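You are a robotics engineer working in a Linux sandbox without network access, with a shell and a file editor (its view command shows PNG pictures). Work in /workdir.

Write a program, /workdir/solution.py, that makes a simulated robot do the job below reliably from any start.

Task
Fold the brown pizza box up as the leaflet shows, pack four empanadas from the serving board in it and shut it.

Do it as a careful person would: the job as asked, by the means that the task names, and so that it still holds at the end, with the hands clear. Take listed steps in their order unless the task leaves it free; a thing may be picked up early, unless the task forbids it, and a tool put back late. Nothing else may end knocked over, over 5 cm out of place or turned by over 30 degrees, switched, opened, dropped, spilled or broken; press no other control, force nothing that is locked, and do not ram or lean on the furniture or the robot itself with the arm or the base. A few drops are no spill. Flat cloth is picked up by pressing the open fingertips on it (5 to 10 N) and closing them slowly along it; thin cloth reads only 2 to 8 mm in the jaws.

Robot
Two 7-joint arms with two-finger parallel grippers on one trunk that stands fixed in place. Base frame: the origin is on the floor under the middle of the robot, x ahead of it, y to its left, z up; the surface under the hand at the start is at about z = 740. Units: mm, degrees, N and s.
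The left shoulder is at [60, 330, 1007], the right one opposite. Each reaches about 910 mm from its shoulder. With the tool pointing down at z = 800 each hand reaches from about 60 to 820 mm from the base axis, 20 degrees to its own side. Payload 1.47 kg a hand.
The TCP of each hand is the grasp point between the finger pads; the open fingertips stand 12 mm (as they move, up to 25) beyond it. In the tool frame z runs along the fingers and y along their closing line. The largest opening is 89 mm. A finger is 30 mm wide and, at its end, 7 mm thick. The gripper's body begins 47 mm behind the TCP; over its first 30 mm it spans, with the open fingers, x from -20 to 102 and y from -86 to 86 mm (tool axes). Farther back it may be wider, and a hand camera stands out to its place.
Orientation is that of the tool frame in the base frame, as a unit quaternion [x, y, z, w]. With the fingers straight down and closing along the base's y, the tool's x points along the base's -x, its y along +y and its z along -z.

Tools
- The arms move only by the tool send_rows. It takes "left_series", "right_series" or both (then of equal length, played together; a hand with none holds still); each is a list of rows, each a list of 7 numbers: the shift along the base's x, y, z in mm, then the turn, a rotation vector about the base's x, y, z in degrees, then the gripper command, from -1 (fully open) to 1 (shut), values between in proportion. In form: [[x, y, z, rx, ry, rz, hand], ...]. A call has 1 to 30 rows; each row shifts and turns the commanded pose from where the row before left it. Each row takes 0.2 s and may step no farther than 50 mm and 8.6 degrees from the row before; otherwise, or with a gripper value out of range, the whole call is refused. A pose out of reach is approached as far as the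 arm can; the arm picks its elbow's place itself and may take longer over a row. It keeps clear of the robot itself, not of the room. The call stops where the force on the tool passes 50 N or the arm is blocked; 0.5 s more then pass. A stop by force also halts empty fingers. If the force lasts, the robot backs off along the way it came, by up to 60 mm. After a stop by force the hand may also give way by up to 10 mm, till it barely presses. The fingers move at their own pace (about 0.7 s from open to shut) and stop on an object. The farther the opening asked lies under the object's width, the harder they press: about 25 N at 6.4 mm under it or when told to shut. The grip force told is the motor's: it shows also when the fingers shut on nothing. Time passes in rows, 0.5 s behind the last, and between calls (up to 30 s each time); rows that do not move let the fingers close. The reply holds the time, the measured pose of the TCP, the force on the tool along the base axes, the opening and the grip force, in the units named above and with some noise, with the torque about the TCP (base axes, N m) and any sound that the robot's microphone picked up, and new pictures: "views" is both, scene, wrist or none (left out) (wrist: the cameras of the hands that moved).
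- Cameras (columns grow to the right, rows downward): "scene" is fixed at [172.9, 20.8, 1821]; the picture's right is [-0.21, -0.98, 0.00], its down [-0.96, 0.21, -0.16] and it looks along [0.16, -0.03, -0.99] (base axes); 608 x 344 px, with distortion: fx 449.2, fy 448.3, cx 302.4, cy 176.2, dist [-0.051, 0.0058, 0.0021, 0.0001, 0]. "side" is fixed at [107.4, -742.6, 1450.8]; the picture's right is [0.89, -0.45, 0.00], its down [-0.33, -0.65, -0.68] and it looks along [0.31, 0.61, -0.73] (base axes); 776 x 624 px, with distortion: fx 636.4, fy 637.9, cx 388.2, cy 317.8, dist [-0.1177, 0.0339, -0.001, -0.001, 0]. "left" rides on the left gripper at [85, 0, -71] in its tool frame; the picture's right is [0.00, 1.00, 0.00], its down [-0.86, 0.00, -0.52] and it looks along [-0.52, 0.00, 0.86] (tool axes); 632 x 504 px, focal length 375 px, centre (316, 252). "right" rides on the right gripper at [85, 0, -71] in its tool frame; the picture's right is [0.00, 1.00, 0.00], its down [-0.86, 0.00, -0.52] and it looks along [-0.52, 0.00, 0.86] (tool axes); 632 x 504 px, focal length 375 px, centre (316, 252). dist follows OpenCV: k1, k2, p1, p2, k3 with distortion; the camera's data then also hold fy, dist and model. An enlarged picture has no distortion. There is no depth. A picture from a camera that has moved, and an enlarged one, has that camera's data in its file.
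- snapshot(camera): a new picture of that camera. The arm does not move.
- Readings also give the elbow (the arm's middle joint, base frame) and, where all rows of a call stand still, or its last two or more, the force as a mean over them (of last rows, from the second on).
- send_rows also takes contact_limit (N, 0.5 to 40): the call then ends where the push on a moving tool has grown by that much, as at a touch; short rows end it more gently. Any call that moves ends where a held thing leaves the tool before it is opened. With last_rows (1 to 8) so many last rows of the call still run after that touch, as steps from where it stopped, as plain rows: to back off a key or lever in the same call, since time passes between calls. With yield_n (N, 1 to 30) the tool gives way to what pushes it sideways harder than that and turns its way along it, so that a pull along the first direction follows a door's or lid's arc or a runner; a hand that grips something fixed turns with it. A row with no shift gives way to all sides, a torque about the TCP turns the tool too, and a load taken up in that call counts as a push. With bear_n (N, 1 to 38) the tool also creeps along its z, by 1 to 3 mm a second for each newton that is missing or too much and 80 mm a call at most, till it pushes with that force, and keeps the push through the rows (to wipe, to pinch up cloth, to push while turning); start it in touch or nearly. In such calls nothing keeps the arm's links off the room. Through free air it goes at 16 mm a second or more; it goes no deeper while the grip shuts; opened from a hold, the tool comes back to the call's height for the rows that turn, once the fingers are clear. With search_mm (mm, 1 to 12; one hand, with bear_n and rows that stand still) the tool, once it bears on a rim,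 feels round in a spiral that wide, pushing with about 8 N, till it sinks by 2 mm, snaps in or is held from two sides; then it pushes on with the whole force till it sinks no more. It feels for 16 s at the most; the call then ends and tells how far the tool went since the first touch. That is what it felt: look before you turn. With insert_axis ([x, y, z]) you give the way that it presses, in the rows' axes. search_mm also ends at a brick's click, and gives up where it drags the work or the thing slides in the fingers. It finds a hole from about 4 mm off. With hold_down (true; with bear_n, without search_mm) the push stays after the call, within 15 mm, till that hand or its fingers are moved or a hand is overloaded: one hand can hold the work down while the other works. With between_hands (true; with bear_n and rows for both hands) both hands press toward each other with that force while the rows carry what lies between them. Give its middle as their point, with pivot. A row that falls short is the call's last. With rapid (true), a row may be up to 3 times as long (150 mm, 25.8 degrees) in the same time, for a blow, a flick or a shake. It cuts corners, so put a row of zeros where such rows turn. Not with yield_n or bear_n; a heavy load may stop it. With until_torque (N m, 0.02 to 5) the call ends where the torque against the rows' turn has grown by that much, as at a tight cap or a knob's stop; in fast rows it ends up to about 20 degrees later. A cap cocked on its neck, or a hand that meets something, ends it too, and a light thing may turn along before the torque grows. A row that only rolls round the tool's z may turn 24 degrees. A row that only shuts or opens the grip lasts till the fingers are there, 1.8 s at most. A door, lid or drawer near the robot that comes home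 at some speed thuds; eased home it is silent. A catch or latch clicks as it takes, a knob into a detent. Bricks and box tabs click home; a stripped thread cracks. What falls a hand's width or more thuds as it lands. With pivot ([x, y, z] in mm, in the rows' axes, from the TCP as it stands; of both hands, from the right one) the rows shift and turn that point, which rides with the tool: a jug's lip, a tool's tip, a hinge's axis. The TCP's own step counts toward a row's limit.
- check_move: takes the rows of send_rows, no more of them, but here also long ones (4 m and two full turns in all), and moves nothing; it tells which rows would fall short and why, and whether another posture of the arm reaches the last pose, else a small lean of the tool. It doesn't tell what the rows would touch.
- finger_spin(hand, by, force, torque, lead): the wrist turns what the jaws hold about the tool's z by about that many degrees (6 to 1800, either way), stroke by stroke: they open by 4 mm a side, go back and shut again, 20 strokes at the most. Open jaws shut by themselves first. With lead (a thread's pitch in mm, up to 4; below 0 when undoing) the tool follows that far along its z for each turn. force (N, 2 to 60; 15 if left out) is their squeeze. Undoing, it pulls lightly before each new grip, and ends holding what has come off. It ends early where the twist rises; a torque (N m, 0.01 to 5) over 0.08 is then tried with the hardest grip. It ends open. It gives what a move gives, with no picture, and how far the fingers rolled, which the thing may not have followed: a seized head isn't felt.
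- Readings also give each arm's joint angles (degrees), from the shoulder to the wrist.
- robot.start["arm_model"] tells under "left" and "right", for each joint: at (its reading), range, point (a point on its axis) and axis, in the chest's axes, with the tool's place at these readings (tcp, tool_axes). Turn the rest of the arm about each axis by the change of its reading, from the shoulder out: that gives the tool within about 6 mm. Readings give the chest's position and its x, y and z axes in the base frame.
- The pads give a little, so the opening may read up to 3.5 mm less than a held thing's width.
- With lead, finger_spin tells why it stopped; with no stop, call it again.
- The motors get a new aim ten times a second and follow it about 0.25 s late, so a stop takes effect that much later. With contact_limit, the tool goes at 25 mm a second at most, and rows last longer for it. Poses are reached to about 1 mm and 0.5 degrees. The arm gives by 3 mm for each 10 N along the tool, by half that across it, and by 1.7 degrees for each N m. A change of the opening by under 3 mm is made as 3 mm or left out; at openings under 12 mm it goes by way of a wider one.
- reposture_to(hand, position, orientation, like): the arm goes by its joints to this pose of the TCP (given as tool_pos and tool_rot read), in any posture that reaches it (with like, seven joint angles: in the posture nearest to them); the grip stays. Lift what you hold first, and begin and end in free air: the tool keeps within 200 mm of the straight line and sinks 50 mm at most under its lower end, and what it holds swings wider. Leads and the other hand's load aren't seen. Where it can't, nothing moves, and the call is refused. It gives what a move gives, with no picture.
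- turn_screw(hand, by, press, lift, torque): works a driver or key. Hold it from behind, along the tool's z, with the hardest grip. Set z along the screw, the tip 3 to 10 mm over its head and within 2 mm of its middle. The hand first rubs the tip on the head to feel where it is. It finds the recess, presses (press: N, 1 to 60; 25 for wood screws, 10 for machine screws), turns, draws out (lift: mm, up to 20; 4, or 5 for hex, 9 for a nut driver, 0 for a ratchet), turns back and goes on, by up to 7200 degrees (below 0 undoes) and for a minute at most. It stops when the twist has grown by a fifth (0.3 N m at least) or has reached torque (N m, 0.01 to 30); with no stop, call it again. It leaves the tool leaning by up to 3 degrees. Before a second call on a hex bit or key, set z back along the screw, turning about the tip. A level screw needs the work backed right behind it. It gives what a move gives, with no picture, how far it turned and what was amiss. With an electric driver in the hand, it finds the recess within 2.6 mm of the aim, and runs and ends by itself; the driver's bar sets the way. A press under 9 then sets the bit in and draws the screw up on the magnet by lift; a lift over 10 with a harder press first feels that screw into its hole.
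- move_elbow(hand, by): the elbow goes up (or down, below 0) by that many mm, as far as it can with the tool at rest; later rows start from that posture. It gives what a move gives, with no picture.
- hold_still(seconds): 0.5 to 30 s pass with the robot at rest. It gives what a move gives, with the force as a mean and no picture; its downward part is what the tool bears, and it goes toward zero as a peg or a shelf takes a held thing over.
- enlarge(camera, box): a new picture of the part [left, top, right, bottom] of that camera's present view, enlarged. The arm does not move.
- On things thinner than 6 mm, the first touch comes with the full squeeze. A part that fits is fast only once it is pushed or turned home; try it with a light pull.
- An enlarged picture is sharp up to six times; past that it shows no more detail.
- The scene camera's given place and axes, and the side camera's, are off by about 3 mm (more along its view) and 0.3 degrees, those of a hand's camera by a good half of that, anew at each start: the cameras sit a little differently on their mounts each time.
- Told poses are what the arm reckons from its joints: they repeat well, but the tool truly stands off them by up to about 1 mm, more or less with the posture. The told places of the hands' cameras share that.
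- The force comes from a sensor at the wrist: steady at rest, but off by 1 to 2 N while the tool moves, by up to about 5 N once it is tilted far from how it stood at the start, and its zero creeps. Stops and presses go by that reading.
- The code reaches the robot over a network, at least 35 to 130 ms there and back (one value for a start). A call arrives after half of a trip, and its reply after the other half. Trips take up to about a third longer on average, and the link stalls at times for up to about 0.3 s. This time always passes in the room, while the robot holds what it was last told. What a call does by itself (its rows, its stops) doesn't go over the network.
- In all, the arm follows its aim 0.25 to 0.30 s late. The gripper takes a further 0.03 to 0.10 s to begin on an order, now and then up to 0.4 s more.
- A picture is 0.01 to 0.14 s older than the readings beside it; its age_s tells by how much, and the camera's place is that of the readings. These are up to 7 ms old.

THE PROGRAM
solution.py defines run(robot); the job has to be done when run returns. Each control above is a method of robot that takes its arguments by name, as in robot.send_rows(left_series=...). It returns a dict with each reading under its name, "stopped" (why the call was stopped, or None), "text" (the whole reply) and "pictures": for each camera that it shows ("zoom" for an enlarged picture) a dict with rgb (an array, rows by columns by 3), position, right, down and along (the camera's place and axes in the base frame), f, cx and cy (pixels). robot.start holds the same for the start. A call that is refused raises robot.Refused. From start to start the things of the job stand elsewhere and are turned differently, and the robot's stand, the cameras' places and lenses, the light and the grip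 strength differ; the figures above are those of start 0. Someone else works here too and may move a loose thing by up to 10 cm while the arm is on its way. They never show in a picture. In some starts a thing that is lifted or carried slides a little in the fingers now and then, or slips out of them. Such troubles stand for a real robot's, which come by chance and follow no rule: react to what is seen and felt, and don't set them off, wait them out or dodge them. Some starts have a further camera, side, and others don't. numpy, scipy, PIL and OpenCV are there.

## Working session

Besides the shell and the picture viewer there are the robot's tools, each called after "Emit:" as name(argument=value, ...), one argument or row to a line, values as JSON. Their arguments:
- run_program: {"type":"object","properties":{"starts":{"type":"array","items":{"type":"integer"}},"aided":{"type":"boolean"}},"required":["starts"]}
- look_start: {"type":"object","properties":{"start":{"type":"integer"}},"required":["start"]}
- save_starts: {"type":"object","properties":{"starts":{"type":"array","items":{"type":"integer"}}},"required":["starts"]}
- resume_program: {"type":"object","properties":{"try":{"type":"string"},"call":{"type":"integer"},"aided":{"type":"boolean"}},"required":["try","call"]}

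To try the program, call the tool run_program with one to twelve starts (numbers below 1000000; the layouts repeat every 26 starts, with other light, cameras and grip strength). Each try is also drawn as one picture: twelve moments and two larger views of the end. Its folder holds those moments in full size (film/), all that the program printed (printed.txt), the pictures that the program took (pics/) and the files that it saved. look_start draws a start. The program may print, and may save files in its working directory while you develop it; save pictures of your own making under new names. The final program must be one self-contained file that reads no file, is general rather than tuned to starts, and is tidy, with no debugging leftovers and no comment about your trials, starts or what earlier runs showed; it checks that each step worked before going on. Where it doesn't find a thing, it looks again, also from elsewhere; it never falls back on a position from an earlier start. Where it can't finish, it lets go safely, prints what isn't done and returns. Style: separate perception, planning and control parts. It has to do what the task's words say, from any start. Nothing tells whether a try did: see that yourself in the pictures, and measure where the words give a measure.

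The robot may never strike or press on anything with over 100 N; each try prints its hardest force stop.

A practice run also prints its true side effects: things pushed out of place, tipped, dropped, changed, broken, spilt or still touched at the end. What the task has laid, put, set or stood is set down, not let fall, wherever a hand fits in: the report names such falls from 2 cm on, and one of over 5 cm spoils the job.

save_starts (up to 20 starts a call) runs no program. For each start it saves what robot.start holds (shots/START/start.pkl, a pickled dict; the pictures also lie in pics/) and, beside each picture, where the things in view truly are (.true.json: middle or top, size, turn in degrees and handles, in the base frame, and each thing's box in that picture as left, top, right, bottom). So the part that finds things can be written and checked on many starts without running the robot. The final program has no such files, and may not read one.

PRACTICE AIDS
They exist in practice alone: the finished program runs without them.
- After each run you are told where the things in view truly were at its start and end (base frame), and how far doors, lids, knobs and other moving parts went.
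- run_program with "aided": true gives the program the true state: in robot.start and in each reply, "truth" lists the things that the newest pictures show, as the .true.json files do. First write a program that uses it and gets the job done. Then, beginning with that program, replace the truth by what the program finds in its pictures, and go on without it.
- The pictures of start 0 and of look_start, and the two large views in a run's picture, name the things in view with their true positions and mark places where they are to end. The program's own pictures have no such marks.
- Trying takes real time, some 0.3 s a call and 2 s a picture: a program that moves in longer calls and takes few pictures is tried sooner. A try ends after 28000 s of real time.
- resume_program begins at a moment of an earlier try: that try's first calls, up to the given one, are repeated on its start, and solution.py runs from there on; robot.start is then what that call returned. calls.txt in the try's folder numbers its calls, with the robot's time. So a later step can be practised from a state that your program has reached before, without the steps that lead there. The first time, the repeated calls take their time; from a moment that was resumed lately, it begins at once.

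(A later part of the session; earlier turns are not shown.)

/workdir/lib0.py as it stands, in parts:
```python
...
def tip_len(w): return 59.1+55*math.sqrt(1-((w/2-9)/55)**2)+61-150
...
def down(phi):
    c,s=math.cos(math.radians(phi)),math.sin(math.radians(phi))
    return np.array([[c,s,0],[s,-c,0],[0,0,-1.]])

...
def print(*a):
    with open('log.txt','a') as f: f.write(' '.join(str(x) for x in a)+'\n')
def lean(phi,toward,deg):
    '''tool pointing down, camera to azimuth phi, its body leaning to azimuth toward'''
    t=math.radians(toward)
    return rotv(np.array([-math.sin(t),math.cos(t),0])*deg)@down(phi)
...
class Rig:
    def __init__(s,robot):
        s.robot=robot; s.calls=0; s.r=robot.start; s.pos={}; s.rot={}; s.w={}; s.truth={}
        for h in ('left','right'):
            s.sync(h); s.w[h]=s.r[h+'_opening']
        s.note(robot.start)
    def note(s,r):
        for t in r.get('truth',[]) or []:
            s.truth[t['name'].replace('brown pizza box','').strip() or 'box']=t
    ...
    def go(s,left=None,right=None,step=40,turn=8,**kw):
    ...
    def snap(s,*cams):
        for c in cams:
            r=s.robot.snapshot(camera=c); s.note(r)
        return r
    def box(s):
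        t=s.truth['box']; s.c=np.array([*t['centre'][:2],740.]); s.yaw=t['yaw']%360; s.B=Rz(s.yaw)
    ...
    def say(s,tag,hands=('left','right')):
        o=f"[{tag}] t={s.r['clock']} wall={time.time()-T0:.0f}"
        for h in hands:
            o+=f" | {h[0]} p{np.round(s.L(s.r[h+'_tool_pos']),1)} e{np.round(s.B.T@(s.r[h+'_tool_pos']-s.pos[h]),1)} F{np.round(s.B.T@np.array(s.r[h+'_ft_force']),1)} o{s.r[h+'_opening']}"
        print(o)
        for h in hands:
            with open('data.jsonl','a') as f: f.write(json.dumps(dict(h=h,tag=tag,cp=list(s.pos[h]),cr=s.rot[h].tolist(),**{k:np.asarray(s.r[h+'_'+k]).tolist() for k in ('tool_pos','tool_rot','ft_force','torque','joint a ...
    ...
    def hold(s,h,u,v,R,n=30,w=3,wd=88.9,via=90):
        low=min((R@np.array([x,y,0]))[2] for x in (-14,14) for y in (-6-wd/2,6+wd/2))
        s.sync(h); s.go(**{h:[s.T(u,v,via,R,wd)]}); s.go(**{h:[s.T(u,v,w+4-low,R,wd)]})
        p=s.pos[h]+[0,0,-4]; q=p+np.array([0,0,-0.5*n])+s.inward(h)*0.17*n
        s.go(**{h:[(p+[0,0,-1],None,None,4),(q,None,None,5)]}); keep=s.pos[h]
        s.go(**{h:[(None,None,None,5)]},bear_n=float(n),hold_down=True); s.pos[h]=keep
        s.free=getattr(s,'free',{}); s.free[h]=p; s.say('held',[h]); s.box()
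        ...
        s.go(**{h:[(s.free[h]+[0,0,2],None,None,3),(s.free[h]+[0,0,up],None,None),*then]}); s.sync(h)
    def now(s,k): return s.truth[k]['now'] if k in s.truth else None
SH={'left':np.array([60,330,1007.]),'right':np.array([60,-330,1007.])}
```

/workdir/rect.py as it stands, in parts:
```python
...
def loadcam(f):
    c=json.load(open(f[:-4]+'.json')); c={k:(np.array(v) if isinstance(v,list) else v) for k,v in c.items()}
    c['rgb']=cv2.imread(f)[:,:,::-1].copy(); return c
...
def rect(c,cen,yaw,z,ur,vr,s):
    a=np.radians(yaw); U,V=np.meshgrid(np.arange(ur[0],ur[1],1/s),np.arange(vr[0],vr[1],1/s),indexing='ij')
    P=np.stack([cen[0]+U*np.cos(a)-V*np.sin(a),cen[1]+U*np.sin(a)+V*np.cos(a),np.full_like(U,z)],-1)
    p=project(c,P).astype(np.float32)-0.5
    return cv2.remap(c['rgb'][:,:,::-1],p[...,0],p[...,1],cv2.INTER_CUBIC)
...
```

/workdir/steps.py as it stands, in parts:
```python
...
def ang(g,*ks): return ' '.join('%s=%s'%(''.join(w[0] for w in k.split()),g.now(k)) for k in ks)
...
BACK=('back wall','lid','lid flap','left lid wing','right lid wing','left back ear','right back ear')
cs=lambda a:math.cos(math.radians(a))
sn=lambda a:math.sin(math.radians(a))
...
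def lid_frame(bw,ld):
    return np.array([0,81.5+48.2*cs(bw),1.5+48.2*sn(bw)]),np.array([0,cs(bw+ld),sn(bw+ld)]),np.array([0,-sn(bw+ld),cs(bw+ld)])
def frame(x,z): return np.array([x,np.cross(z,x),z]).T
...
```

```bash
cd /workdir
cat >> steps.py <<'E'
def look(g,tag,hands=('right',),cams=('side','scene')):
    g.snap(*cams); g.say(tag+' '+ang(g,*BACK),hands)
def lid_pose(g,bw,ld,fl,depth,wd,u=0,cam=1):
    """tool along the flap, fingertip depth mm in from the flap's end; camera to +u (cam=1) or -u"""
    H,a,m=lid_frame(bw,ld); t=bw+ld+fl; d=np.array([0,cs(t),sn(t)])
    return g.T(*(H+153.1*a+(40-depth)*d+u*U),frame(cam*U,-d),wd)
E
cat > e20.py <<'E'
def run(robot):
    g=Rig(robot); g.snap('side','scene'); g.box(); g.w['right']=0
    def T(t,r,ln): return g.T(0,129.7+r*cs(t),1.5+r*sn(t),lean(90,90,ln),0,(-15,0))
    g.go(right=[T(15,230,30),T(1,215,30)]); g.go(right=[T(1,180,30)],step=10); g.say('under '+ang(g,*BACK[:3]),['right'])
    for a0,a1 in((5,30),(35,60),(65,85),(90,110)):
        g.go(right=[T(t,175,30) for t in np.arange(a0,a1+1,5)]); g.say('lift '+ang(g,*BACK[:3]),['right'])
    g.go(right=[T(t,175,30) for t in np.arange(105,29,-5)]); g.go(right=[T(30,260,30)]); look(g,'rest')
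    bw,ld,fl=g.now('back wall'),g.now('lid'),g.now('lid flap')
    g.go(right=[lid_pose(g,bw,ld,fl,-30,40,cam=-1)]); g.go(right=[lid_pose(g,bw,ld,fl,30,40,cam=-1)],step=15); g.go(right=[(*lid_pose(g,bw,ld,fl,30,0,cam=-1),5)]); look(g,'pinched')
    for k in (1,2,3):
        g.go(right=[lid_pose(g,bw+(92-bw)*s,ld*(1-s)-15*s,0,30,0,cam=-1) for s in np.linspace((k-1)/3,k/3,6)[1:]]); g.say('raise '+ang(g,*BACK[:3]),['right'])
    look(g,'up')
    g.go(right=[lid_pose(g,92-44*s,-15+35*s,0,30,0,cam=-1) for s in np.linspace(0,1,8)[1:]]); g.say('back '+ang(g,*BACK[:3]),['right'])
    g.go(right=[(*lid_pose(g,48,20,0,30,80,cam=-1),8)]); g.go(right=[lid_pose(g,48,20,0,-40,80,cam=-1)],step=15); look(g,'rest')
E
cat lib0.py steps.py e20.py > solution.py
```

```text
(no output)
```

Emit:
resume_program(
  try="runs/024_start15",
  call=148,
  aided=true,
)

```text
start 15: the program ran to its end; ended at 289 s after 27 calls; force stops 0; side effects: emp box front is still touched; emp box inner is still touched; picture: runs/025_start15/film.png
truly, at the start (base frame, mm): brown pizza box middle [424.0, -174.0, 741.0], turned -175.0 degrees; empanada middle [411.0, 253.0, 766.0], turned -144.0 degrees; brown pizza box inside top [424.0, -176.0, 743.0], turned -175.0 degrees; empanada middle [355.0, 305.0, 766.0], turned -135.0 degrees; empanada middle [455.0, 190.0, 766.0], turned -137.0 degrees; empanada middle [508.0, 136.0, 766.0], turned -142.0 degrees; brown pizza box left side middle [569.0, -161.0, 741.0], turned to 0.0 degrees (shut 90.0, open 0.0); brown pizza box back wall middle [434.0, -279.0, 741.0], turned to -0.0 degrees (shut 90.0, open 0.0); brown pizza box left back ear middle [578.0, -266.0, 741.0], turned to 0.0 degrees (shut 90.0, open 0.0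); brown pizza box front wall middle [415.0, -68.0, 741.0], turned to -0.0 degrees (shut 90.0, open 0.0); brown pizza box left front ear middle [560.0, -54.0, 741.0], turned to -0.0 degrees (shut 90.0, open 0.0); brown pizza box wall top middle [412.0, -41.0, 741.0], turned to -0.0 degrees (shut 90.0, open 0.0); serving board middle [431.0, 223.0, 746.0], turned -139.0 degrees; brown pizza box inner wall middle [410.0, -15.0, 741.0], turned to -0.0 degrees (shut 90.0, open 0.0); brown pizza box lid middle [442.0, -379.0, 741.0], turned to 0.0 degrees (shut 90.0, open 0.0); brown pizza box right side middle [279.0, -187.0, 741.0], turned to 0.0 degrees (shut 90.0, open 0.0)
truly, at the end (base frame, mm): brown pizza box middle [425.0, -180.0, 742.0], turned -175.0 degrees; empanada middle [411.0, 253.0, 766.0], turned -144.0 degrees; brown pizza box inside top [425.0, -181.0, 743.0], turned -175.0 degrees; empanada middle [355.0, 305.0, 766.0], turned -135.0 degrees; empanada middle [455.0, 190.0, 766.0], turned -137.0 degrees; empanada middle [508.0, 136.0, 766.0], turned -142.0 degrees; brown pizza box wall top middle [419.0, -102.0, 791.0], turned to 82.1 degrees (shut 90.0, open 0.0); brown pizza box inner wall middle [419.0, -105.0, 767.0], turned to 98.3 degrees (shut 90.0, open 0.0); brown pizza box front wall middle [418.0, -98.0, 766.0], turned to 89.6 degrees (shut 90.0, open 0.0); brown pizza box lid flap middle [446.0, -424.0, 874.0], turned to -1.7 degrees (shut 90.0, open 0.0); brown pizza box left side middle [547.0, -170.0, 766.0], turned to 89.2 degrees (shut 90.0, open 0.0); brown pizza box right side middle [304.0, -190.0, 766.0], turned to 89.1 degrees (shut 90.0, open 0.0); brown pizza box left back ear middle [527.0, -252.0, 766.0], turned to 85.8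 degrees (shut 90.0, open 0.0); brown pizza box right back ear middle [338.0, -268.0, 766.0], turned to 85.5 degrees (shut 90.0, open 0.0); brown pizza box back wall middle [434.0, -285.0, 744.0], turned to 5.8 degrees (shut 90.0, open 0.0); brown pizza box lid middle [441.0, -360.0, 803.0], turned to 42.5 degrees (shut 90.0, open 0.0)
truly, parts that move: brown pizza box left side turns from 90 (shut) to 0 (open) degrees: 0 at the start, 0 to 89.2 on the way, 89.2 at the end; brown pizza box back wall turns from 90 (shut) to 0 (open) degrees: -0 at the start, -0.6 to 5.8 on the way, 5.8 at the end; brown pizza box left back ear turns from 90 (shut) to 0 (open) degrees: 0 at the start, -37 to 167.9 on the way, 85.8 at the end; brown pizza box front wall turns from 90 (shut) to 0 (open) degrees: -0 at the start, -0 to 90.5 on the way, 89.6 at the end; brown pizza box left front ear turns from 90 (shut) to 0 (open) degrees: -0 at the start, -0 to 90 on the way, 89.6 at the end; brown pizza box wall top turns from 90 (shut) to 0 (open) degrees: -0 at the start, -0 to 82.2 on the way, 82.1 at the end; brown pizza box inner wall turns from 90 (shut) to 0 (open) degrees: -0 at the start, -0 to 99.5 on the way, 98.3 at the end; brown pizza box lid turns from 90 (shut) to 0 (open) degrees: 0 at the start, -0.4 to 99.1 on the way, 42.5 at the end
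```

```bash
cd /workdir && cat runs/025_start15/log.txt; python3 crop.py - 4 260 440 -330 side
```

```text
[under bw=-0.5 l=8.1 lf=1.0] t=257.1 wall=223 | r p[ -2.7 344.6  28.6] e[-2.7  9.8 10.4] F[ 1.7 11.8 21. ] o0.0
[lift bw=-0.5 l=24.0 lf=1.0] t=259.0 wall=232 | r p[  0.9 305.7 102.9] e[ 0.9 -0.7  0.3] F[-0.7  1.  -0.1] o0.0
[lift bw=-0.5 l=41.5 lf=2.2] t=260.8 wall=239 | r p[  0.7 241.9 166. ] e[ 0.7 -0.5 -0.6] F[-0.4  1.3  0.2] o0.0
[lift bw=-0.5 l=70.1 lf=2.1] t=262.5 wall=245 | r p[  1.  169.7 189. ] e[ 1.  -0.5 -0.4] F[-0.4  1.2 -0.3] o0.0
[lift bw=-0.5 l=99.1 lf=2.1] t=264.1 wall=251 | r p[  0.4  94.6 179.2] e[ 0.4 -0.4 -0.3] F[-0.7  1.1  0.1] o0.0
[rest bw=-0.1 l=42.0 lf=1.5 llw=0.1 rlw=0.1 lbe=85.8 rbe=85.5] t=269.3 wall=274 | r p[  0.3 379.2 145.2] e[ 0.3 -0.8  0.1] F[-0.4  0.5  0. ] o0.0
[pinched bw=-0.1 l=42.0 lf=1.2 llw=0.1 rlw=0.1 lbe=85.8 rbe=85.5] t=276.9 wall=304 | r p[  0.6 268.  126.9] e[ 0.6 -0.6 -0.4] F[-0.  -0.4  0.2] o2.8
[raise bw=-0.1 l=46.9 lf=-3.8] t=278.9 wall=312 | r p[  0.8 233.1 175.3] e[ 0.8 -1.1 -1.6] F[-0.5 -1.  -3. ] o2.8
[raise bw=-0.1 l=56.3 lf=-9.4] t=280.5 wall=319 | r p[  0.1 182.1 213.6] e[ 0.1 -0.9 -0.5] F[-0.4  0.3 -3.8] o3.2
[raise bw=-0.1 l=63.4 lf=-15.7] t=282.2 wall=327 | r p[  0.8 120.9 231.4] e[ 0.8 -1.1 -0.9] F[-1.2  2.4 -3.4] o3.2
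[up bw=-0.1 l=63.4 lf=-15.7 llw=0.1 rlw=0.1 lbe=85.8 rbe=85.5] t=282.2 wall=329 | r p[  0.8 120.9 231.4] e[ 0.8 -1.1 -0.9] F[-1.2  2.4 -3.4] o3.2
[back bw=-0.1 l=52.3 lf=-6.1] t=284.6 wall=339 | r p[  1.  182.7 210.5] e[ 1.  -1.3 -0.6] F[ 0.3 -0.1 -2.6] o2.8
[rest bw=5.8 l=55.2 lf=-1.7 llw=0.1 rlw=0.1 lbe=85.8 rbe=85.5] t=288.5 wall=357 | r p[  0.  205.7 268.2] e[ 0.  -1.2  0.4] F[-0.1 -0.3 -0.1] o79.6
6
```

View /workdir/my/m.png

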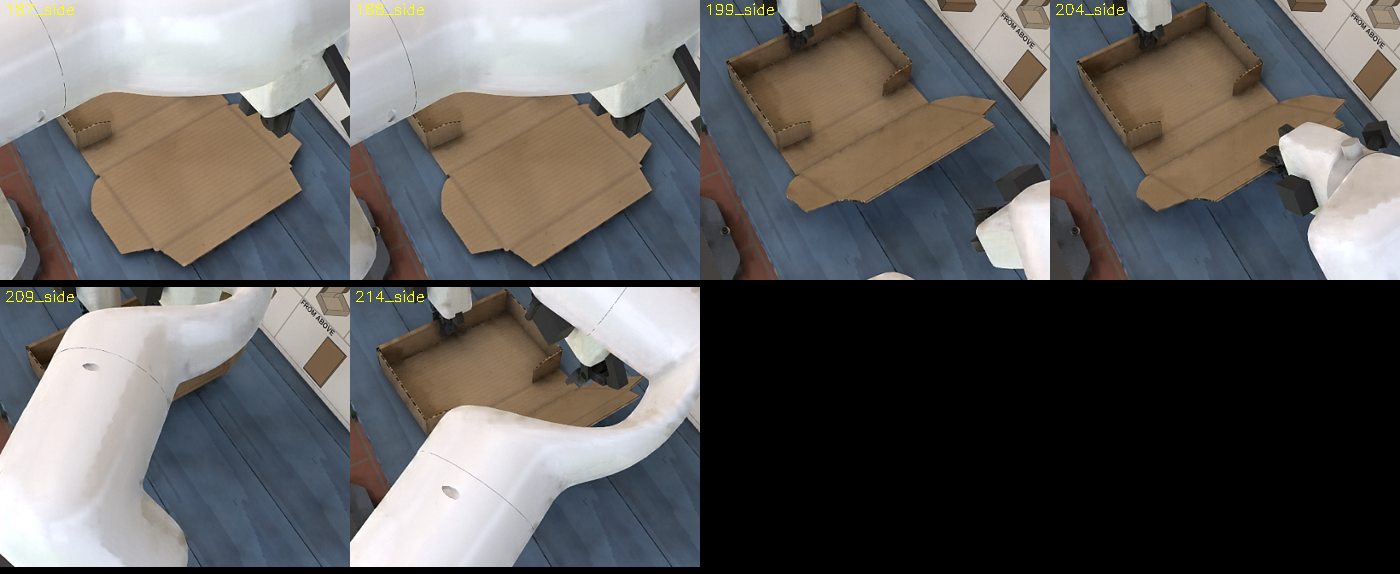

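```bash
cd /workdir
cat > lay.py <<'E'
import json,glob,pickle,numpy as np,cv2
from rect import loadcam,project
def truth(i):
    T={}
    for f in glob.glob(f'shots/{i}/pics/*.true.json'):
        for t in json.load(open(f))['things']:
            if t['name']=='empanada':
                T.setdefault('emp',{})[tuple(t['centre'])]=t
            else: T[t['name'].replace('brown pizza box','').strip() or 'box']=t
    return T
if __name__=='__main__':
  for i in range(26):
    T=truth(i); b=T['box']; s=T.get('serving board'); l=T.get('leaflet')
    c=np.array(b['centre'][:2])
    print(i,c,round(b['yaw']%360),'dL',round(np.linalg.norm(c-[60,330])),'dR',round(np.linalg.norm(c-[60,-330])),'board',s and (s['centre'][:2],round(s['yaw']%360)),'leaf',l and (l['centre'][:2],round(l['yaw']%360),l['size']),[k for k in T if not any(w in k for w in('ear','wall','side','lid','box','emp','board','leaflet'))])
E
python3 lay.py
python3 - <<'E'
import cv2,numpy as np,glob
from rect import *
from lay import truth
ims=[]
for i in range(26):
    c=loadcam(glob.glob(f'/workdir/shots/{i}/pics/*scene.png')[0])
    im=rect(c,(0,0),180,740,(-1000,-50),(-550,750),0.2).copy()
    cv2.putText(im,str(i),(2,14),0,0.5,(0,255,255),2)
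    for y in (330,-330): cv2.circle(im,(int((550-y)*0.2),int((1000-60)*0.2)),3,(0,0,255),-1)
    ims.append(im)
ims+= [ims[0]*0]*4
cv2.imwrite('my/m.png',np.vstack([np.hstack(ims[i:i+6]) for i in range(0,30,6)]))
E
```

```text
0 [ 403. -128.] 168 dL 572 dR 398 board ([383.0, 266.0], 138) leaf ([724.0, -73.0], 281, [420.0, 193.0, 265.0]) []
1 [ 392. -201.] 190 dL 626 dR 356 board ([417.0, 183.0], 355) leaf ([746.0, -238.0], 267, [420.0, 193.0, 265.0]) []
2 [370. -91.] 178 dL 523 dR 391 board ([421.0, 222.0], 103) leaf None []
3 [ 382. -225.] 170 dL 642 dR 339 board ([381.0, 167.0], 101) leaf ([720.0, -158.0], 276, [420.0, 193.0, 265.0]) []
4 [ 492. -173.] 174 dL 663 dR 460 board ([453.0, 120.0], 284) leaf ([795.0, -342.0], 268, [420.0, 193.0, 265.0]) []
5 [ 474. -145.] 167 dL 630 dR 453 board ([617.0, 276.0], 216) leaf None []
6 [ 432. -252.] 181 dL 691 dR 380 board ([443.0, 139.0], 65) leaf None []
7 [ 390. -146.] 163 dL 579 dR 378 board ([484.0, 263.0], 54) leaf ([725.0, -141.0], 262, [420.0, 193.0, 265.0]) []
8 [ 415. -231.] 180 dL 664 dR 369 board ([541.0, 162.0], 38) leaf ([785.0, -255.0], 268, [420.0, 193.0, 265.0]) []
9 [ 427. -160.] 191 dL 612 dR 404 board ([525.0, 144.0], 63) leaf None []
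10 [ 422. -211.] 179 dL 651 dR 381 board ([443.0, 83.0], 265) leaf None []
11 [ 453. -207.] 167 dL 665 dR 412 board None leaf None []
12 [ 547. -271.] 192 dL 774 dR 491 board ([525.0, 186.0], 233) leaf None []
13 [ 439. -190.] 148 dL 643 dR 404 board ([418.0, 234.0], 217) leaf None []
14 [ 530. -222.] 180 dL 725 dR 482 board ([600.0, 125.0], 226) leaf None []
15 [ 424. -174.] 185 dL 622 dR 396 board ([431.0, 223.0], 221) leaf None []
16 [ 461. -213.] 172 dL 675 dR 418 board ([480.0, 176.0], 108) leaf None []
17 [451. -56.] 163 dL 549 dR 477 board None leaf None []
18 [ 461. -176.] 213 dL 646 dR 430 board None leaf None ['red rack hub']
19 [ 427. -194.] 184 dL 640 dR 391 board ([601.0, 99.0], 263) leaf None []
20 [ 462. -224.] 174 dL 684 dR 416 board ([525.0, 169.0], 118) leaf None []
21 [ 416. -139.] 173 dL 589 dR 404 board ([473.0, 204.0], 270) leaf None []
22 [ 414. -167.] 178 dL 610 dR 390 board ([460.0, 100.0], 92) leaf None []
23 [ 432. -208.] 176 dL 654 dR 391 board ([481.0, 178.0], 335) leaf None []
24 [ 564. -193.] 156 dL 726 dR 522 board ([615.0, 186.0], 292) leaf None []
25 [ 389. -224.] 193 dL 644 dR 346 board ([453.0, 139.0], 189) leaf ([693.0, -219.0], 278, [420.0, 193.0, 265.0]) []
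```

View /workdir/my/m.png

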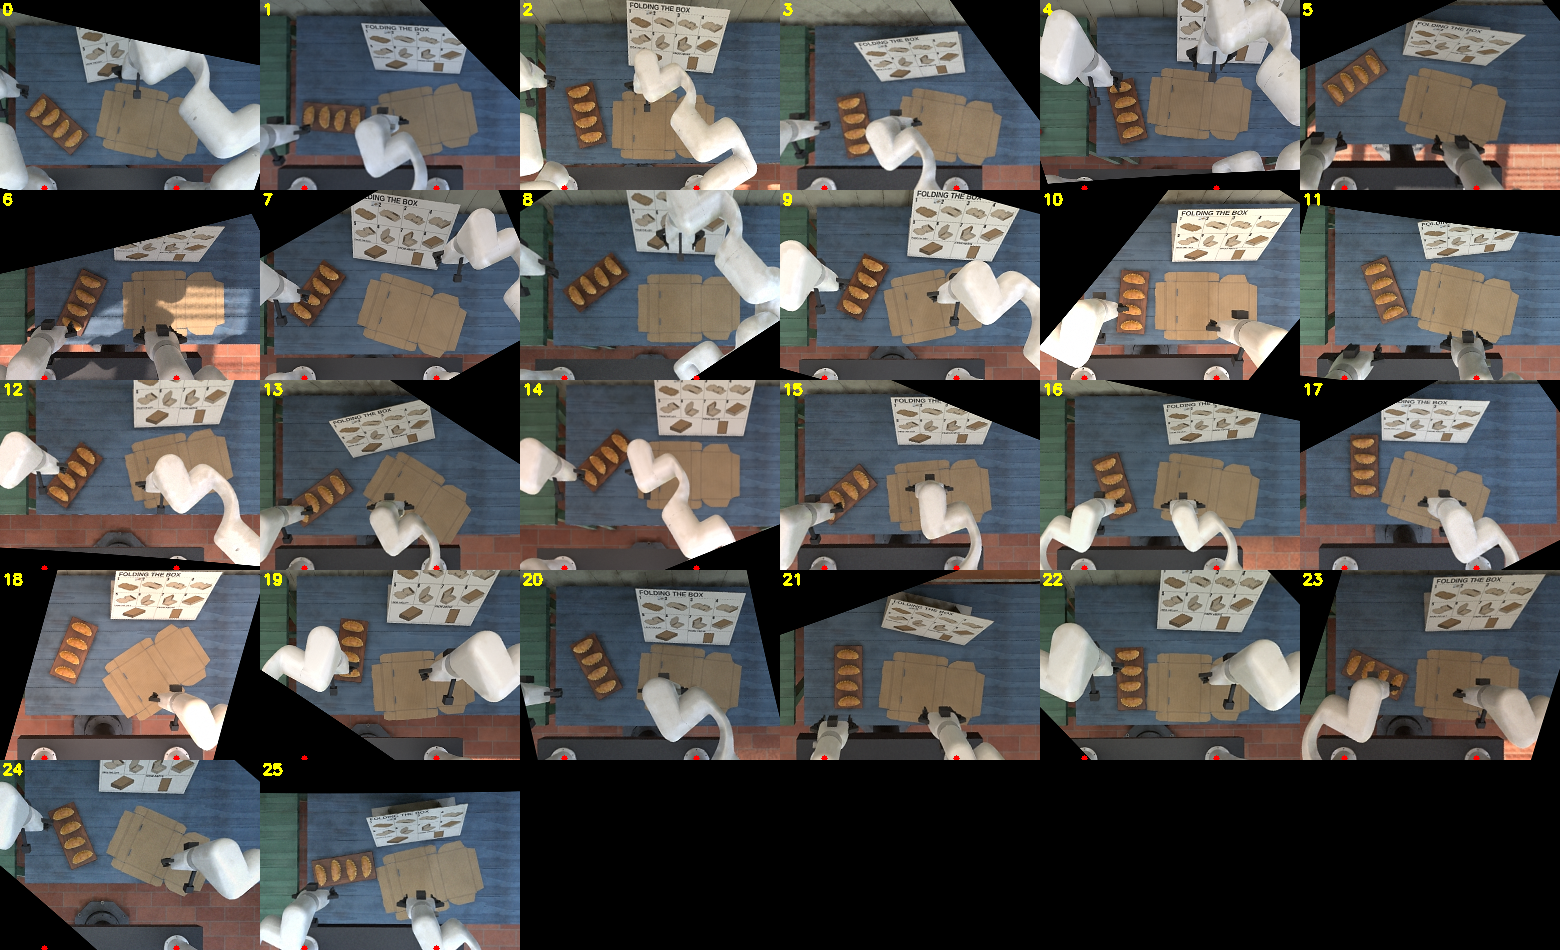

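```bash
cd /workdir && cat >> steps.py <<'E'
def look(g,tag,hands=('right',),cams=('scene','side')):
    g.snap(*cams); g.say(tag+' '+ang(g,*BACK),hands)
E
cat > e21.py <<'E'
def run(robot):
    g=Rig(robot); g.snap('scene','side'); g.box(); g.w['right']=0; g.w['left']=0
    g.go(left=[(None,None,30,4),g.T(0,-78,90,down(180),30),g.T(0,-30,90,down(270),88.9)],right=[g.T(0,360,200,down(135)),g.T(0,380,150,down(180))])
    g.hold('left',0,-10,lean(270,270,10),30); look(g,'held',('left',))
    def Q(bw,ld,fl,depth,wd,e=None):
        t=lid_pose(g,bw,ld,fl,depth,wd,cam=-1)
        if e is None: return t
        R=g.B@frame(-U,-np.array([0,cs(e),sn(e)])); return (t[0]+(t[1]-R)[:,2]*tip_len(wd),R,wd)
    g.go(right=[Q(0,14,0,-40,30,35),Q(0,8,0,-15,30,35)]); g.go(right=[Q(0,8,0,24,30,35)],step=10); g.say('in '+ang(g,*BACK[:3]),['right'])
    g.go(right=[Q(2,15,0,24,30,33),(*Q(2,13,15,24,0),5)]); look(g,'pinched')
    for a0,a1 in((20,55),(62,104)):
        g.go(right=[Q(0,5,f,24,0) for f in np.arange(a0,a1+1,7)]); g.say('flap '+ang(g,*BACK[:3]),['right'])
    look(g,'flap')
    g.go(right=[Q(0,5,f,24,0) for f in np.arange(97,50,-7)]); g.say('back '+ang(g,*BACK[:3]),['right'])
    g.go(right=[Q(0,5,f,24,0) for f in np.arange(48,25,-7)]+[Q(8,5,20,24,0),Q(16,5,10,22,0),Q(24,5,0,21,0)]); look(g,'taut')
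    for a0,a1 in((28,44),(48,68),(72,92)):
        g.go(right=[Q(b,0,0,21,0) for b in np.arange(a0,a1+1,4)]); g.say('raise '+ang(g,*BACK[:3]),['right'])
    look(g,'up')
    g.go(right=[Q(b,0,0,23,0) for b in np.arange(88,50,-4)]); g.say('down '+ang(g,*BACK[:3]),['right'])
    g.go(right=[(*Q(50,0,10,23,60),8)]); g.go(right=[Q(50,0,10,-40,60)],step=15); g.go(right=[g.T(100,380,200,down(180),40)]); look(g,'rest')
E
cat lib0.py steps.py e21.py > solution.py
```

```text
(no output)
```

Emit:
resume_program(
  try="runs/024_start15",
  call=148,
  aided=true,
)

```text
start 15: the program ran to its end; ended at 295 s after 33 calls; force stops 0; side effects: emp box is still touched; picture: runs/026_start15/film.png
truly, at the start (base frame, mm): brown pizza box middle [424.0, -174.0, 741.0], turned -175.0 degrees; empanada middle [411.0, 253.0, 766.0], turned -144.0 degrees; brown pizza box inside top [424.0, -176.0, 743.0], turned -175.0 degrees; empanada middle [355.0, 305.0, 766.0], turned -135.0 degrees; empanada middle [455.0, 190.0, 766.0], turned -137.0 degrees; empanada middle [508.0, 136.0, 766.0], turned -142.0 degrees; brown pizza box left side middle [569.0, -161.0, 741.0], turned to 0.0 degrees (shut 90.0, open 0.0); brown pizza box back wall middle [434.0, -279.0, 741.0], turned to -0.0 degrees (shut 90.0, open 0.0); brown pizza box left back ear middle [578.0, -266.0, 741.0], turned to 0.0 degrees (shut 90.0, open 0.0); brown pizza box front wall middle [415.0, -68.0, 741.0], turned to -0.0 degrees (shut 90.0, open 0.0); brown pizza box left front ear middle [560.0, -54.0, 741.0], turned to -0.0 degrees (shut 90.0, open 0.0); brown pizza box wall top middle [412.0, -41.0, 741.0], turned to -0.0 degrees (shut 90.0, open 0.0); serving board middle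 [431.0, 223.0, 746.0], turned -139.0 degrees; brown pizza box inner wall middle [410.0, -15.0, 741.0], turned to -0.0 degrees (shut 90.0, open 0.0); brown pizza box lid middle [442.0, -379.0, 741.0], turned to 0.0 degrees (shut 90.0, open 0.0); brown pizza box right side middle [279.0, -187.0, 741.0], turned to 0.0 degrees (shut 90.0, open 0.0)
truly, at the end (base frame, mm): brown pizza box middle [426.0, -181.0, 741.0], turned -175.0 degrees; empanada middle [411.0, 253.0, 766.0], turned -144.0 degrees; brown pizza box inside top [426.0, -183.0, 743.0], turned -175.0 degrees; empanada middle [355.0, 305.0, 766.0], turned -135.0 degrees; empanada middle [455.0, 190.0, 766.0], turned -137.0 degrees; empanada middle [508.0, 136.0, 766.0], turned -142.0 degrees; brown pizza box inner wall middle [420.0, -107.0, 767.0], turned to 97.8 degrees (shut 90.0, open 0.0); brown pizza box front wall middle [419.0, -100.0, 766.0], turned to 89.5 degrees (shut 90.0, open 0.0); brown pizza box wall top middle [419.0, -103.0, 790.0], turned to 81.3 degrees (shut 90.0, open 0.0); brown pizza box back wall middle [434.0, -284.0, 754.0], turned to 30.2 degrees (shut 90.0, open 0.0); brown pizza box right side middle [304.0, -191.0, 766.0], turned to 89.1 degrees (shut 90.0, open 0.0); brown pizza box left side middle [547.0, -171.0, 766.0], turned to 89.2 degrees (shut 90.0, open 0.0); brown pizza box right back ear middle [338.0, -269.0, 766.0], turned to 85.6 degrees (shut 90.0, open 0.0); brown pizza box left back ear middle [527.0, -253.0, 766.0], turned to 85.9 degrees (shut 90.0, open 0.0); brown pizza box lid flap middle [446.0, -429.0, 884.0], turned to 14.7 degrees (shut 90.0, open 0.0); brown pizza box lid middle [441.0, -361.0, 817.0], turned to 11.5 degrees (shut 90.0, open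 0.0)
truly, parts that move: brown pizza box left side turns from 90 (shut) to 0 (open) degrees: 0 at the start, 0 to 89.2 on the way, 89.2 at the end; brown pizza box back wall turns from 90 (shut) to 0 (open) degrees: -0 at the start, -0.5 to 78.8 on the way, 30.2 at the end; brown pizza box left back ear turns from 90 (shut) to 0 (open) degrees: 0 at the start, 0 to 85.9 on the way, 85.9 at the end; brown pizza box front wall turns from 90 (shut) to 0 (open) degrees: -0 at the start, -0 to 89.6 on the way, 89.5 at the end; brown pizza box left front ear turns from 90 (shut) to 0 (open) degrees: -0 at the start, -0 to 89.6 on the way, 89.6 at the end; brown pizza box wall top turns from 90 (shut) to 0 (open) degrees: -0 at the start, -0 to 81.3 on the way, 81.3 at the end; brown pizza box inner wall turns from 90 (shut) to 0 (open) degrees: -0 at the start, -0 to 99.4 on the way, 97.8 at the end; brown pizza box lid turns from 90 (shut) to 0 (open) degrees: 0 at the start, 0 to 21.8 on the way, 11.5 at the end
```

```bash
cd /workdir && cat runs/026_start15/log.txt; python3 crop.py - 4 280 440 -330 side
```

```text
[held] t=264.0 wall=32 | l p[ -0.2 -12.2  16.9] e[-2.8  4.2 14.5] F[ 5.5 -5.  29.1] o89.2
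[held bw=0.0 l=None lf=None llw=None rlw=None lbe=85.8 rbe=85.5] t=264.0 wall=35 | l p[ -0.2 -12.2  16.9] e[-2.8  4.2 14.5] F[ 5.5 -5.  29.1] o89.2
[in bw=0.0 l=8.0 lf=0.9] t=268.0 wall=47 | r p[  0.1 317.9  39.6] e[0.1 0.5 0.4] F[-0.3  0.3  0.6] o30.0
[pinched bw=0.1 l=16.2 lf=12.1 llw=None rlw=None lbe=85.8 rbe=85.5] t=269.9 wall=57 | r p[ -0.2 312.   64.2] e[-0.2 -0.5  1.2] F[-2.2 -0.5  1.3] o3.2
[flap bw=0.0 l=5.1 lf=53.4] t=272.8 wall=69 | r p[  0.1 303.   50.1] e[0.1 0.6 0.3] F[-0.4  0.9  1.6] o3.2
[flap bw=0.0 l=4.7 lf=103.4] t=274.9 wall=79 | r p[ -0.2 269.2  52.9] e[-0.2  0.2 -0.1] F[0.8 1.8 1. ] o2.8
[flap bw=0.0 l=4.8 lf=103.5 llw=None rlw=None lbe=85.8 rbe=85.5] t=274.9 wall=82 | r p[ -0.2 269.2  52.9] e[-0.2  0.2 -0.1] F[0.8 1.8 1. ] o2.8
[back bw=0.0 l=5.1 lf=54.8] t=277.3 wall=92 | r p[ -0.3 302.7  50.2] e[-0.3  0.3  0.4] F[-1.1  2.   0.7] o3.2
[taut bw=13.1 l=19.4 lf=-3.2 llw=None rlw=None lbe=85.8 rbe=85.5] t=279.3 wall=102 | r p[ -0.  293.5 114.7] e[-0.  -3.8 -1.6] F[-2.4 -4.  -3.4] o2.8
[raise bw=27.4 l=21.8 lf=-4.8] t=281.2 wall=110 | r p[  0.6 254.3 168.2] e[ 0.6 -3.2 -3.3] F[-2.6 -4.1 -6. ] o3.2
[raise bw=52.4 l=20.4 lf=-4.6] t=283.1 wall=118 | r p[  0.7 172.7 223.8] e[ 0.7 -0.5 -4.5] F[-3.7 -1.  -6.8] o3.2
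[raise bw=78.6 l=16.4 lf=-3.5] t=284.9 wall=126 | r p[  0.2  74.6 243.8] e[ 0.2  1.6 -2.2] F[ -2.5   1.9 -10.2] o3.2
[up bw=78.8 l=16.3 lf=-3.5 llw=None rlw=None lbe=85.8 rbe=85.5] t=284.9 wall=129 | r p[  0.2  74.6 243.8] e[ 0.2  1.6 -2.2] F[ -2.5   1.9 -10.2] o3.2
[down bw=45.4 l=9.5 lf=-2.7] t=287.9 wall=141 | r p[  0.2 230.5 193.1] e[ 0.2 -0.4  0.4] F[ 0.2 -3.5 -5. ] o3.2
[rest bw=30.2 l=11.4 lf=14.7 llw=None rlw=None lbe=85.9 rbe=85.6] t=294.3 wall=166 | r p[ 98.9 380.  224.1] e[-1.1  0.   0.1] F[-0.3  0.   0. ] o40.4
8
```

View /workdir/my/m.png

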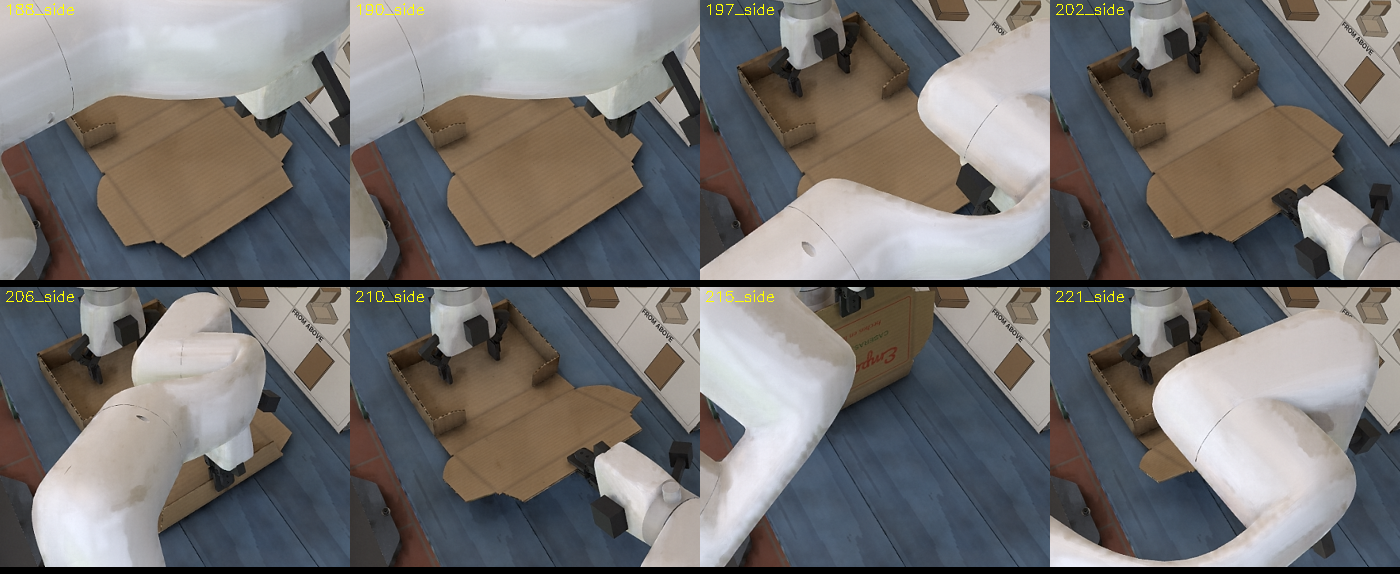

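```bash
cd /workdir
cat >> steps.py <<'E'
def look(g,tag,hands=('right',),cams=('scene','right','side')):
    g.snap(*cams); g.say(tag+' '+ang(g,*BACK),hands)
def crease_wing(g,sg,top=105,al=126):
    H,a,m=lid_frame(g.now('back wall'),g.now('lid')); k=BACK[:5]
    def T(t,al,wd,r=30):
        d=sg*cs(t)*U+sn(t)*m
        return g.T(*(H+sg*116.6*U+al*a+r*d),frame(d,-a),wd)
    g.go(right=[T(0,215,40)]); g.go(right=[T(0,al-6,40)],step=20); g.go(right=[(*T(0,al-6,0),5)]); look(g,'pinched')
    g.go(right=[T(t,al-6,0) for t in np.linspace(7,top,14)]); look(g,'turned')
    g.go(right=[T(t,al-6,0) for t in np.linspace(top-7,top/2+5,7)]); g.go(right=[(*T(top/2+5,al-6,25),4),T(top/2+5,200,25)],step=25); g.go(right=[T(0,200,40,50)]); look(g,'left it')
    H,a,m=lid_frame(g.now('back wall'),g.now('lid'))
    def S(x,al,lo,hi): return g.T(*(H+sg*(116.6+x)*U+al*a+m*(lo+hi)/2),frame(sg*U,-a),hi-lo)
    g.go(right=[S(50,200,-14,24),S(50,al,-14,24)],step=20); g.go(right=[S(10,al,-14,24)],step=8); g.say('sweep '+ang(g,*k),['right'])
    g.go(right=[S(-19,al,-14,24)],step=8); g.say('sweep '+ang(g,*k),['right'])
    g.go(right=[(*S(-19,al,3,3),6)]); look(g,'squeezed')
    g.go(right=[(*S(-19,al,-14,24),6),S(5,al,-14,24)],step=8); g.go(right=[S(25,al,-14,24)],step=3); g.go(right=[S(50,al,-14,24),S(50,215,-14,24)]); look(g,'rest')
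E
cat > e22.py <<'E'
def run(robot):
    g=Rig(robot); look(g,'start'); g.box()
    crease_wing(g,-1)
    H,a,m=lid_frame(g.now('back wall'),g.now('lid'))
    g.go(right=[g.T(*(H+240*a),frame(m,-a),40)])
    crease_wing(g,1)
E
cat lib0.py steps.py e22.py > solution.py
```

```text
(no output)
```

Emit:
resume_program(
  try="runs/026_start15",
  call=181,
  aided=true,
)

```text
start 15: the program crashed; ended at 295 s after 3 calls; force stops 0; side effects: emp box is still touched; picture: runs/027_start15/film.png
truly, at the start (base frame, mm): brown pizza box middle [424.0, -174.0, 741.0], turned -175.0 degrees; empanada middle [411.0, 253.0, 766.0], turned -144.0 degrees; brown pizza box inside top [424.0, -176.0, 743.0], turned -175.0 degrees; empanada middle [355.0, 305.0, 766.0], turned -135.0 degrees; empanada middle [455.0, 190.0, 766.0], turned -137.0 degrees; empanada middle [508.0, 136.0, 766.0], turned -142.0 degrees; brown pizza box left side middle [569.0, -161.0, 741.0], turned to 0.0 degrees (shut 90.0, open 0.0); brown pizza box back wall middle [434.0, -279.0, 741.0], turned to -0.0 degrees (shut 90.0, open 0.0); brown pizza box left back ear middle [578.0, -266.0, 741.0], turned to 0.0 degrees (shut 90.0, open 0.0); brown pizza box front wall middle [415.0, -68.0, 741.0], turned to -0.0 degrees (shut 90.0, open 0.0); brown pizza box left front ear middle [560.0, -54.0, 741.0], turned to -0.0 degrees (shut 90.0, open 0.0); brown pizza box wall top middle [412.0, -41.0, 741.0], turned to -0.0 degrees (shut 90.0, open 0.0); serving board middle [431.0, 223.0, 746.0], turned -139.0 degrees; brown pizza box inner wall middle [410.0, -15.0, 741.0], turned to -0.0 degrees (shut 90.0, open 0.0); brown pizza box lid middle [442.0, -379.0, 741.0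], turned to 0.0 degrees (shut 90.0, open 0.0); brown pizza box right side middle [279.0, -187.0, 741.0], turned to 0.0 degrees (shut 90.0, open 0.0)
truly, at the end (base frame, mm): brown pizza box middle [426.0, -181.0, 741.0], turned -175.0 degrees; empanada middle [411.0, 253.0, 766.0], turned -144.0 degrees; brown pizza box inside top [426.0, -183.0, 743.0], turned -175.0 degrees; empanada middle [355.0, 305.0, 766.0], turned -135.0 degrees; empanada middle [455.0, 190.0, 766.0], turned -137.0 degrees; empanada middle [508.0, 136.0, 766.0], turned -142.0 degrees; brown pizza box inner wall middle [420.0, -107.0, 767.0], turned to 97.8 degrees (shut 90.0, open 0.0); brown pizza box front wall middle [419.0, -100.0, 766.0], turned to 89.5 degrees (shut 90.0, open 0.0); brown pizza box wall top middle [419.0, -103.0, 790.0], turned to 81.3 degrees (shut 90.0, open 0.0); brown pizza box back wall middle [434.0, -284.0, 754.0], turned to 30.2 degrees (shut 90.0, open 0.0); brown pizza box right side middle [304.0, -191.0, 766.0], turned to 89.1 degrees (shut 90.0, open 0.0); brown pizza box left side middle [547.0, -171.0, 766.0], turned to 89.2 degrees (shut 90.0, open 0.0); brown pizza box right back ear middle [338.0, -269.0, 766.0], turned to 85.6 degrees (shut 90.0, open 0.0); brown pizza box left back ear middle [527.0, -253.0, 766.0], turned to 85.9 degrees (shut 90.0, open 0.0); brown pizza box lid flap middle [446.0, -429.0, 884.0], turned to 14.7 degrees (shut 90.0, open 0.0); brown pizza box lid middle [441.0, -361.0, 817.0], turned to 11.5 degrees (shut 90.0, open 0.0)
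truly, parts that move: brown pizza box left side turns from 90 (shut) to 0 (open) degrees: 0 at the start, 0 to 89.2 on the way, 89.2 at the end; brown pizza box back wall turns from 90 (shut) to 0 (open) degrees: -0 at the start, -0.5 to 78.8 on the way, 30.2 at the end; brown pizza box left back ear turns from 90 (shut) to 0 (open) degrees: 0 at the start, 0 to 85.9 on the way, 85.9 at the end; brown pizza box front wall turns from 90 (shut) to 0 (open) degrees: -0 at the start, -0 to 89.6 on the way, 89.5 at the end; brown pizza box left front ear turns from 90 (shut) to 0 (open) degrees: -0 at the start, -0 to 89.6 on the way, 89.6 at the end; brown pizza box wall top turns from 90 (shut) to 0 (open) degrees: -0 at the start, -0 to 81.3 on the way, 81.3 at the end; brown pizza box inner wall turns from 90 (shut) to 0 (open) degrees: -0 at the start, -0 to 99.4 on the way, 97.8 at the end; brown pizza box lid turns from 90 (shut) to 0 (open) degrees: 0 at the start, 0 to 21.8 on the way, 11.5 at the end
Traceback (most recent call last):
  File "solution.py", line 209, in run
    g=Rig(robot); look(g,'start'); g.box()
                  ~~~~^^^^^^^^^^^
  File "solution.py", line 193, in look
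    g.snap(*cams); g.say(tag+' '+ang(g,*BACK),hands)
                   ~~~~~^^^^^^^^^^^^^^^^^^^^^^^^^^^^
  File "solution.py", line 74, in say
    o+=f" | {h[0]} p{np.round(s.L(s.r[h+'_tool_pos']),1)} e{np.round(s.B.T@(s.r[h+'_tool_pos']-s.pos[h]),1)} F{np.round(s.B.T@np.array(s.r[h+'_ft_force']),1)} o{s.r[h+'_opening']}"
                              ~~~^^^^^^^^^^^^^^^^^^^^
  File "solution.py", line 70, in L
    def L(s,p): return s.B.T@(np.asarray(p)-s.c)
                       ^^^
AttributeError: 'Rig' object has no attribute 'B'
```

```bash
cd /workdir && python3 - <<'E'
s=open('lib0.py').read()
s=s.replace("        s.note(robot.start)\n","        s.c=np.zeros(3); s.B=np.eye(3); s.note(robot.start)\n",1)
s=s.replace("    def now(s,k):","    def seed(s,**k):\n        for n,v in k.items(): s.truth.setdefault(n.replace('_',' '),{'now':v})\n    def now(s,k):")
open('lib0.py','w').write(s)
s=open('e22.py').read().replace("look(g,'start'); g.box()","look(g,'start'); g.box(); g.seed(lid=11.5,back_wall=30.2)")
open('e22.py','w').write(s)
E
cat lib0.py steps.py e22.py > solution.py
```

```text
(no output)
```

Emit:
resume_program(
  try="runs/026_start15",
  call=181,
  aided=true,
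)

```text
start 15: the program ran to its end; ended at 367 s after 62 calls; force stops 0; side effects: emp box is still touched; picture: runs/028_start15/film.png
truly, at the start (base frame, mm): brown pizza box middle [424.0, -174.0, 741.0], turned -175.0 degrees; empanada middle [411.0, 253.0, 766.0], turned -144.0 degrees; brown pizza box inside top [424.0, -176.0, 743.0], turned -175.0 degrees; empanada middle [355.0, 305.0, 766.0], turned -135.0 degrees; empanada middle [455.0, 190.0, 766.0], turned -137.0 degrees; empanada middle [508.0, 136.0, 766.0], turned -142.0 degrees; brown pizza box left side middle [569.0, -161.0, 741.0], turned to 0.0 degrees (shut 90.0, open 0.0); brown pizza box back wall middle [434.0, -279.0, 741.0], turned to -0.0 degrees (shut 90.0, open 0.0); brown pizza box left back ear middle [578.0, -266.0, 741.0], turned to 0.0 degrees (shut 90.0, open 0.0); brown pizza box front wall middle [415.0, -68.0, 741.0], turned to -0.0 degrees (shut 90.0, open 0.0); brown pizza box left front ear middle [560.0, -54.0, 741.0], turned to -0.0 degrees (shut 90.0, open 0.0); brown pizza box wall top middle [412.0, -41.0, 741.0], turned to -0.0 degrees (shut 90.0, open 0.0); serving board middle [431.0, 223.0, 746.0], turned -139.0 degrees; brown pizza box inner wall middle [410.0, -15.0, 741.0], turned to -0.0 degrees (shut 90.0, open 0.0); brown pizza box lid middle [442.0, -379.0, 741.0], turned to 0.0 degrees (shut 90.0, open 0.0); brown pizza box right side middle [279.0, -187.0, 741.0], turned to 0.0 degrees (shut 90.0, open 0.0)
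truly, at the end (base frame, mm): brown pizza box middle [427.0, -182.0, 741.0], turned -175.0 degrees; empanada middle [411.0, 253.0, 766.0], turned -144.0 degrees; brown pizza box inside top [427.0, -184.0, 743.0], turned -175.0 degrees; empanada middle [355.0, 305.0, 766.0], turned -135.0 degrees; empanada middle [455.0, 190.0, 766.0], turned -137.0 degrees; empanada middle [508.0, 136.0, 766.0], turned -142.0 degrees; brown pizza box inner wall middle [420.0, -108.0, 767.0], turned to 97.8 degrees (shut 90.0, open 0.0); brown pizza box front wall middle [420.0, -100.0, 766.0], turned to 89.5 degrees (shut 90.0, open 0.0); brown pizza box wall top middle [420.0, -104.0, 790.0], turned to 81.3 degrees (shut 90.0, open 0.0); brown pizza box back wall middle [436.0, -285.0, 751.0], turned to 23.0 degrees (shut 90.0, open 0.0); brown pizza box right side middle [305.0, -192.0, 766.0], turned to 89.1 degrees (shut 90.0, open 0.0); brown pizza box left side middle [548.0, -171.0, 766.0], turned to 89.1 degrees (shut 90.0, open 0.0); brown pizza box right back ear middle [339.0, -270.0, 766.0], turned to 85.6 degrees (shut 90.0, open 0.0); brown pizza box left back ear middle [528.0, -254.0, 766.0], turned to 85.8 degrees (shut 90.0, open 0.0); brown pizza box right lid wing middle [316.0, -375.0, 818.0], turned to 57.1 degrees (shut 90.0, open 0.0); brown pizza box lid flap middle [450.0, -446.0, 862.0], turned to 14.4 degrees (shut 90.0, open 0.0)
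truly, parts that move: brown pizza box left side turns from 90 (shut) to 0 (open) degrees: 0 at the start, 0 to 89.2 on the way, 89.1 at the end; brown pizza box back wall turns from 90 (shut) to 0 (open) degrees: -0 at the start, -0 to 32.4 on the way, 23 at the end; brown pizza box left back ear turns from 90 (shut) to 0 (open) degrees: 0 at the start, 0 to 85.9 on the way, 85.8 at the end; brown pizza box front wall turns from 90 (shut) to 0 (open) degrees: -0 at the start, -0 to 89.5 on the way, 89.5 at the end; brown pizza box left front ear turns from 90 (shut) to 0 (open) degrees: -0 at the start, -0 to 89.6 on the way, 89.6 at the end; brown pizza box wall top turns from 90 (shut) to 0 (open) degrees: -0 at the start, -0 to 81.3 on the way, 81.3 at the end; brown pizza box inner wall turns from 90 (shut) to 0 (open) degrees: -0 at the start, -0 to 97.8 on the way, 97.8 at the end; brown pizza box lid turns from 90 (shut) to 0 (open) degrees: 0 at the start, 0 to 12.1 on the way, 12.1 at the end
```

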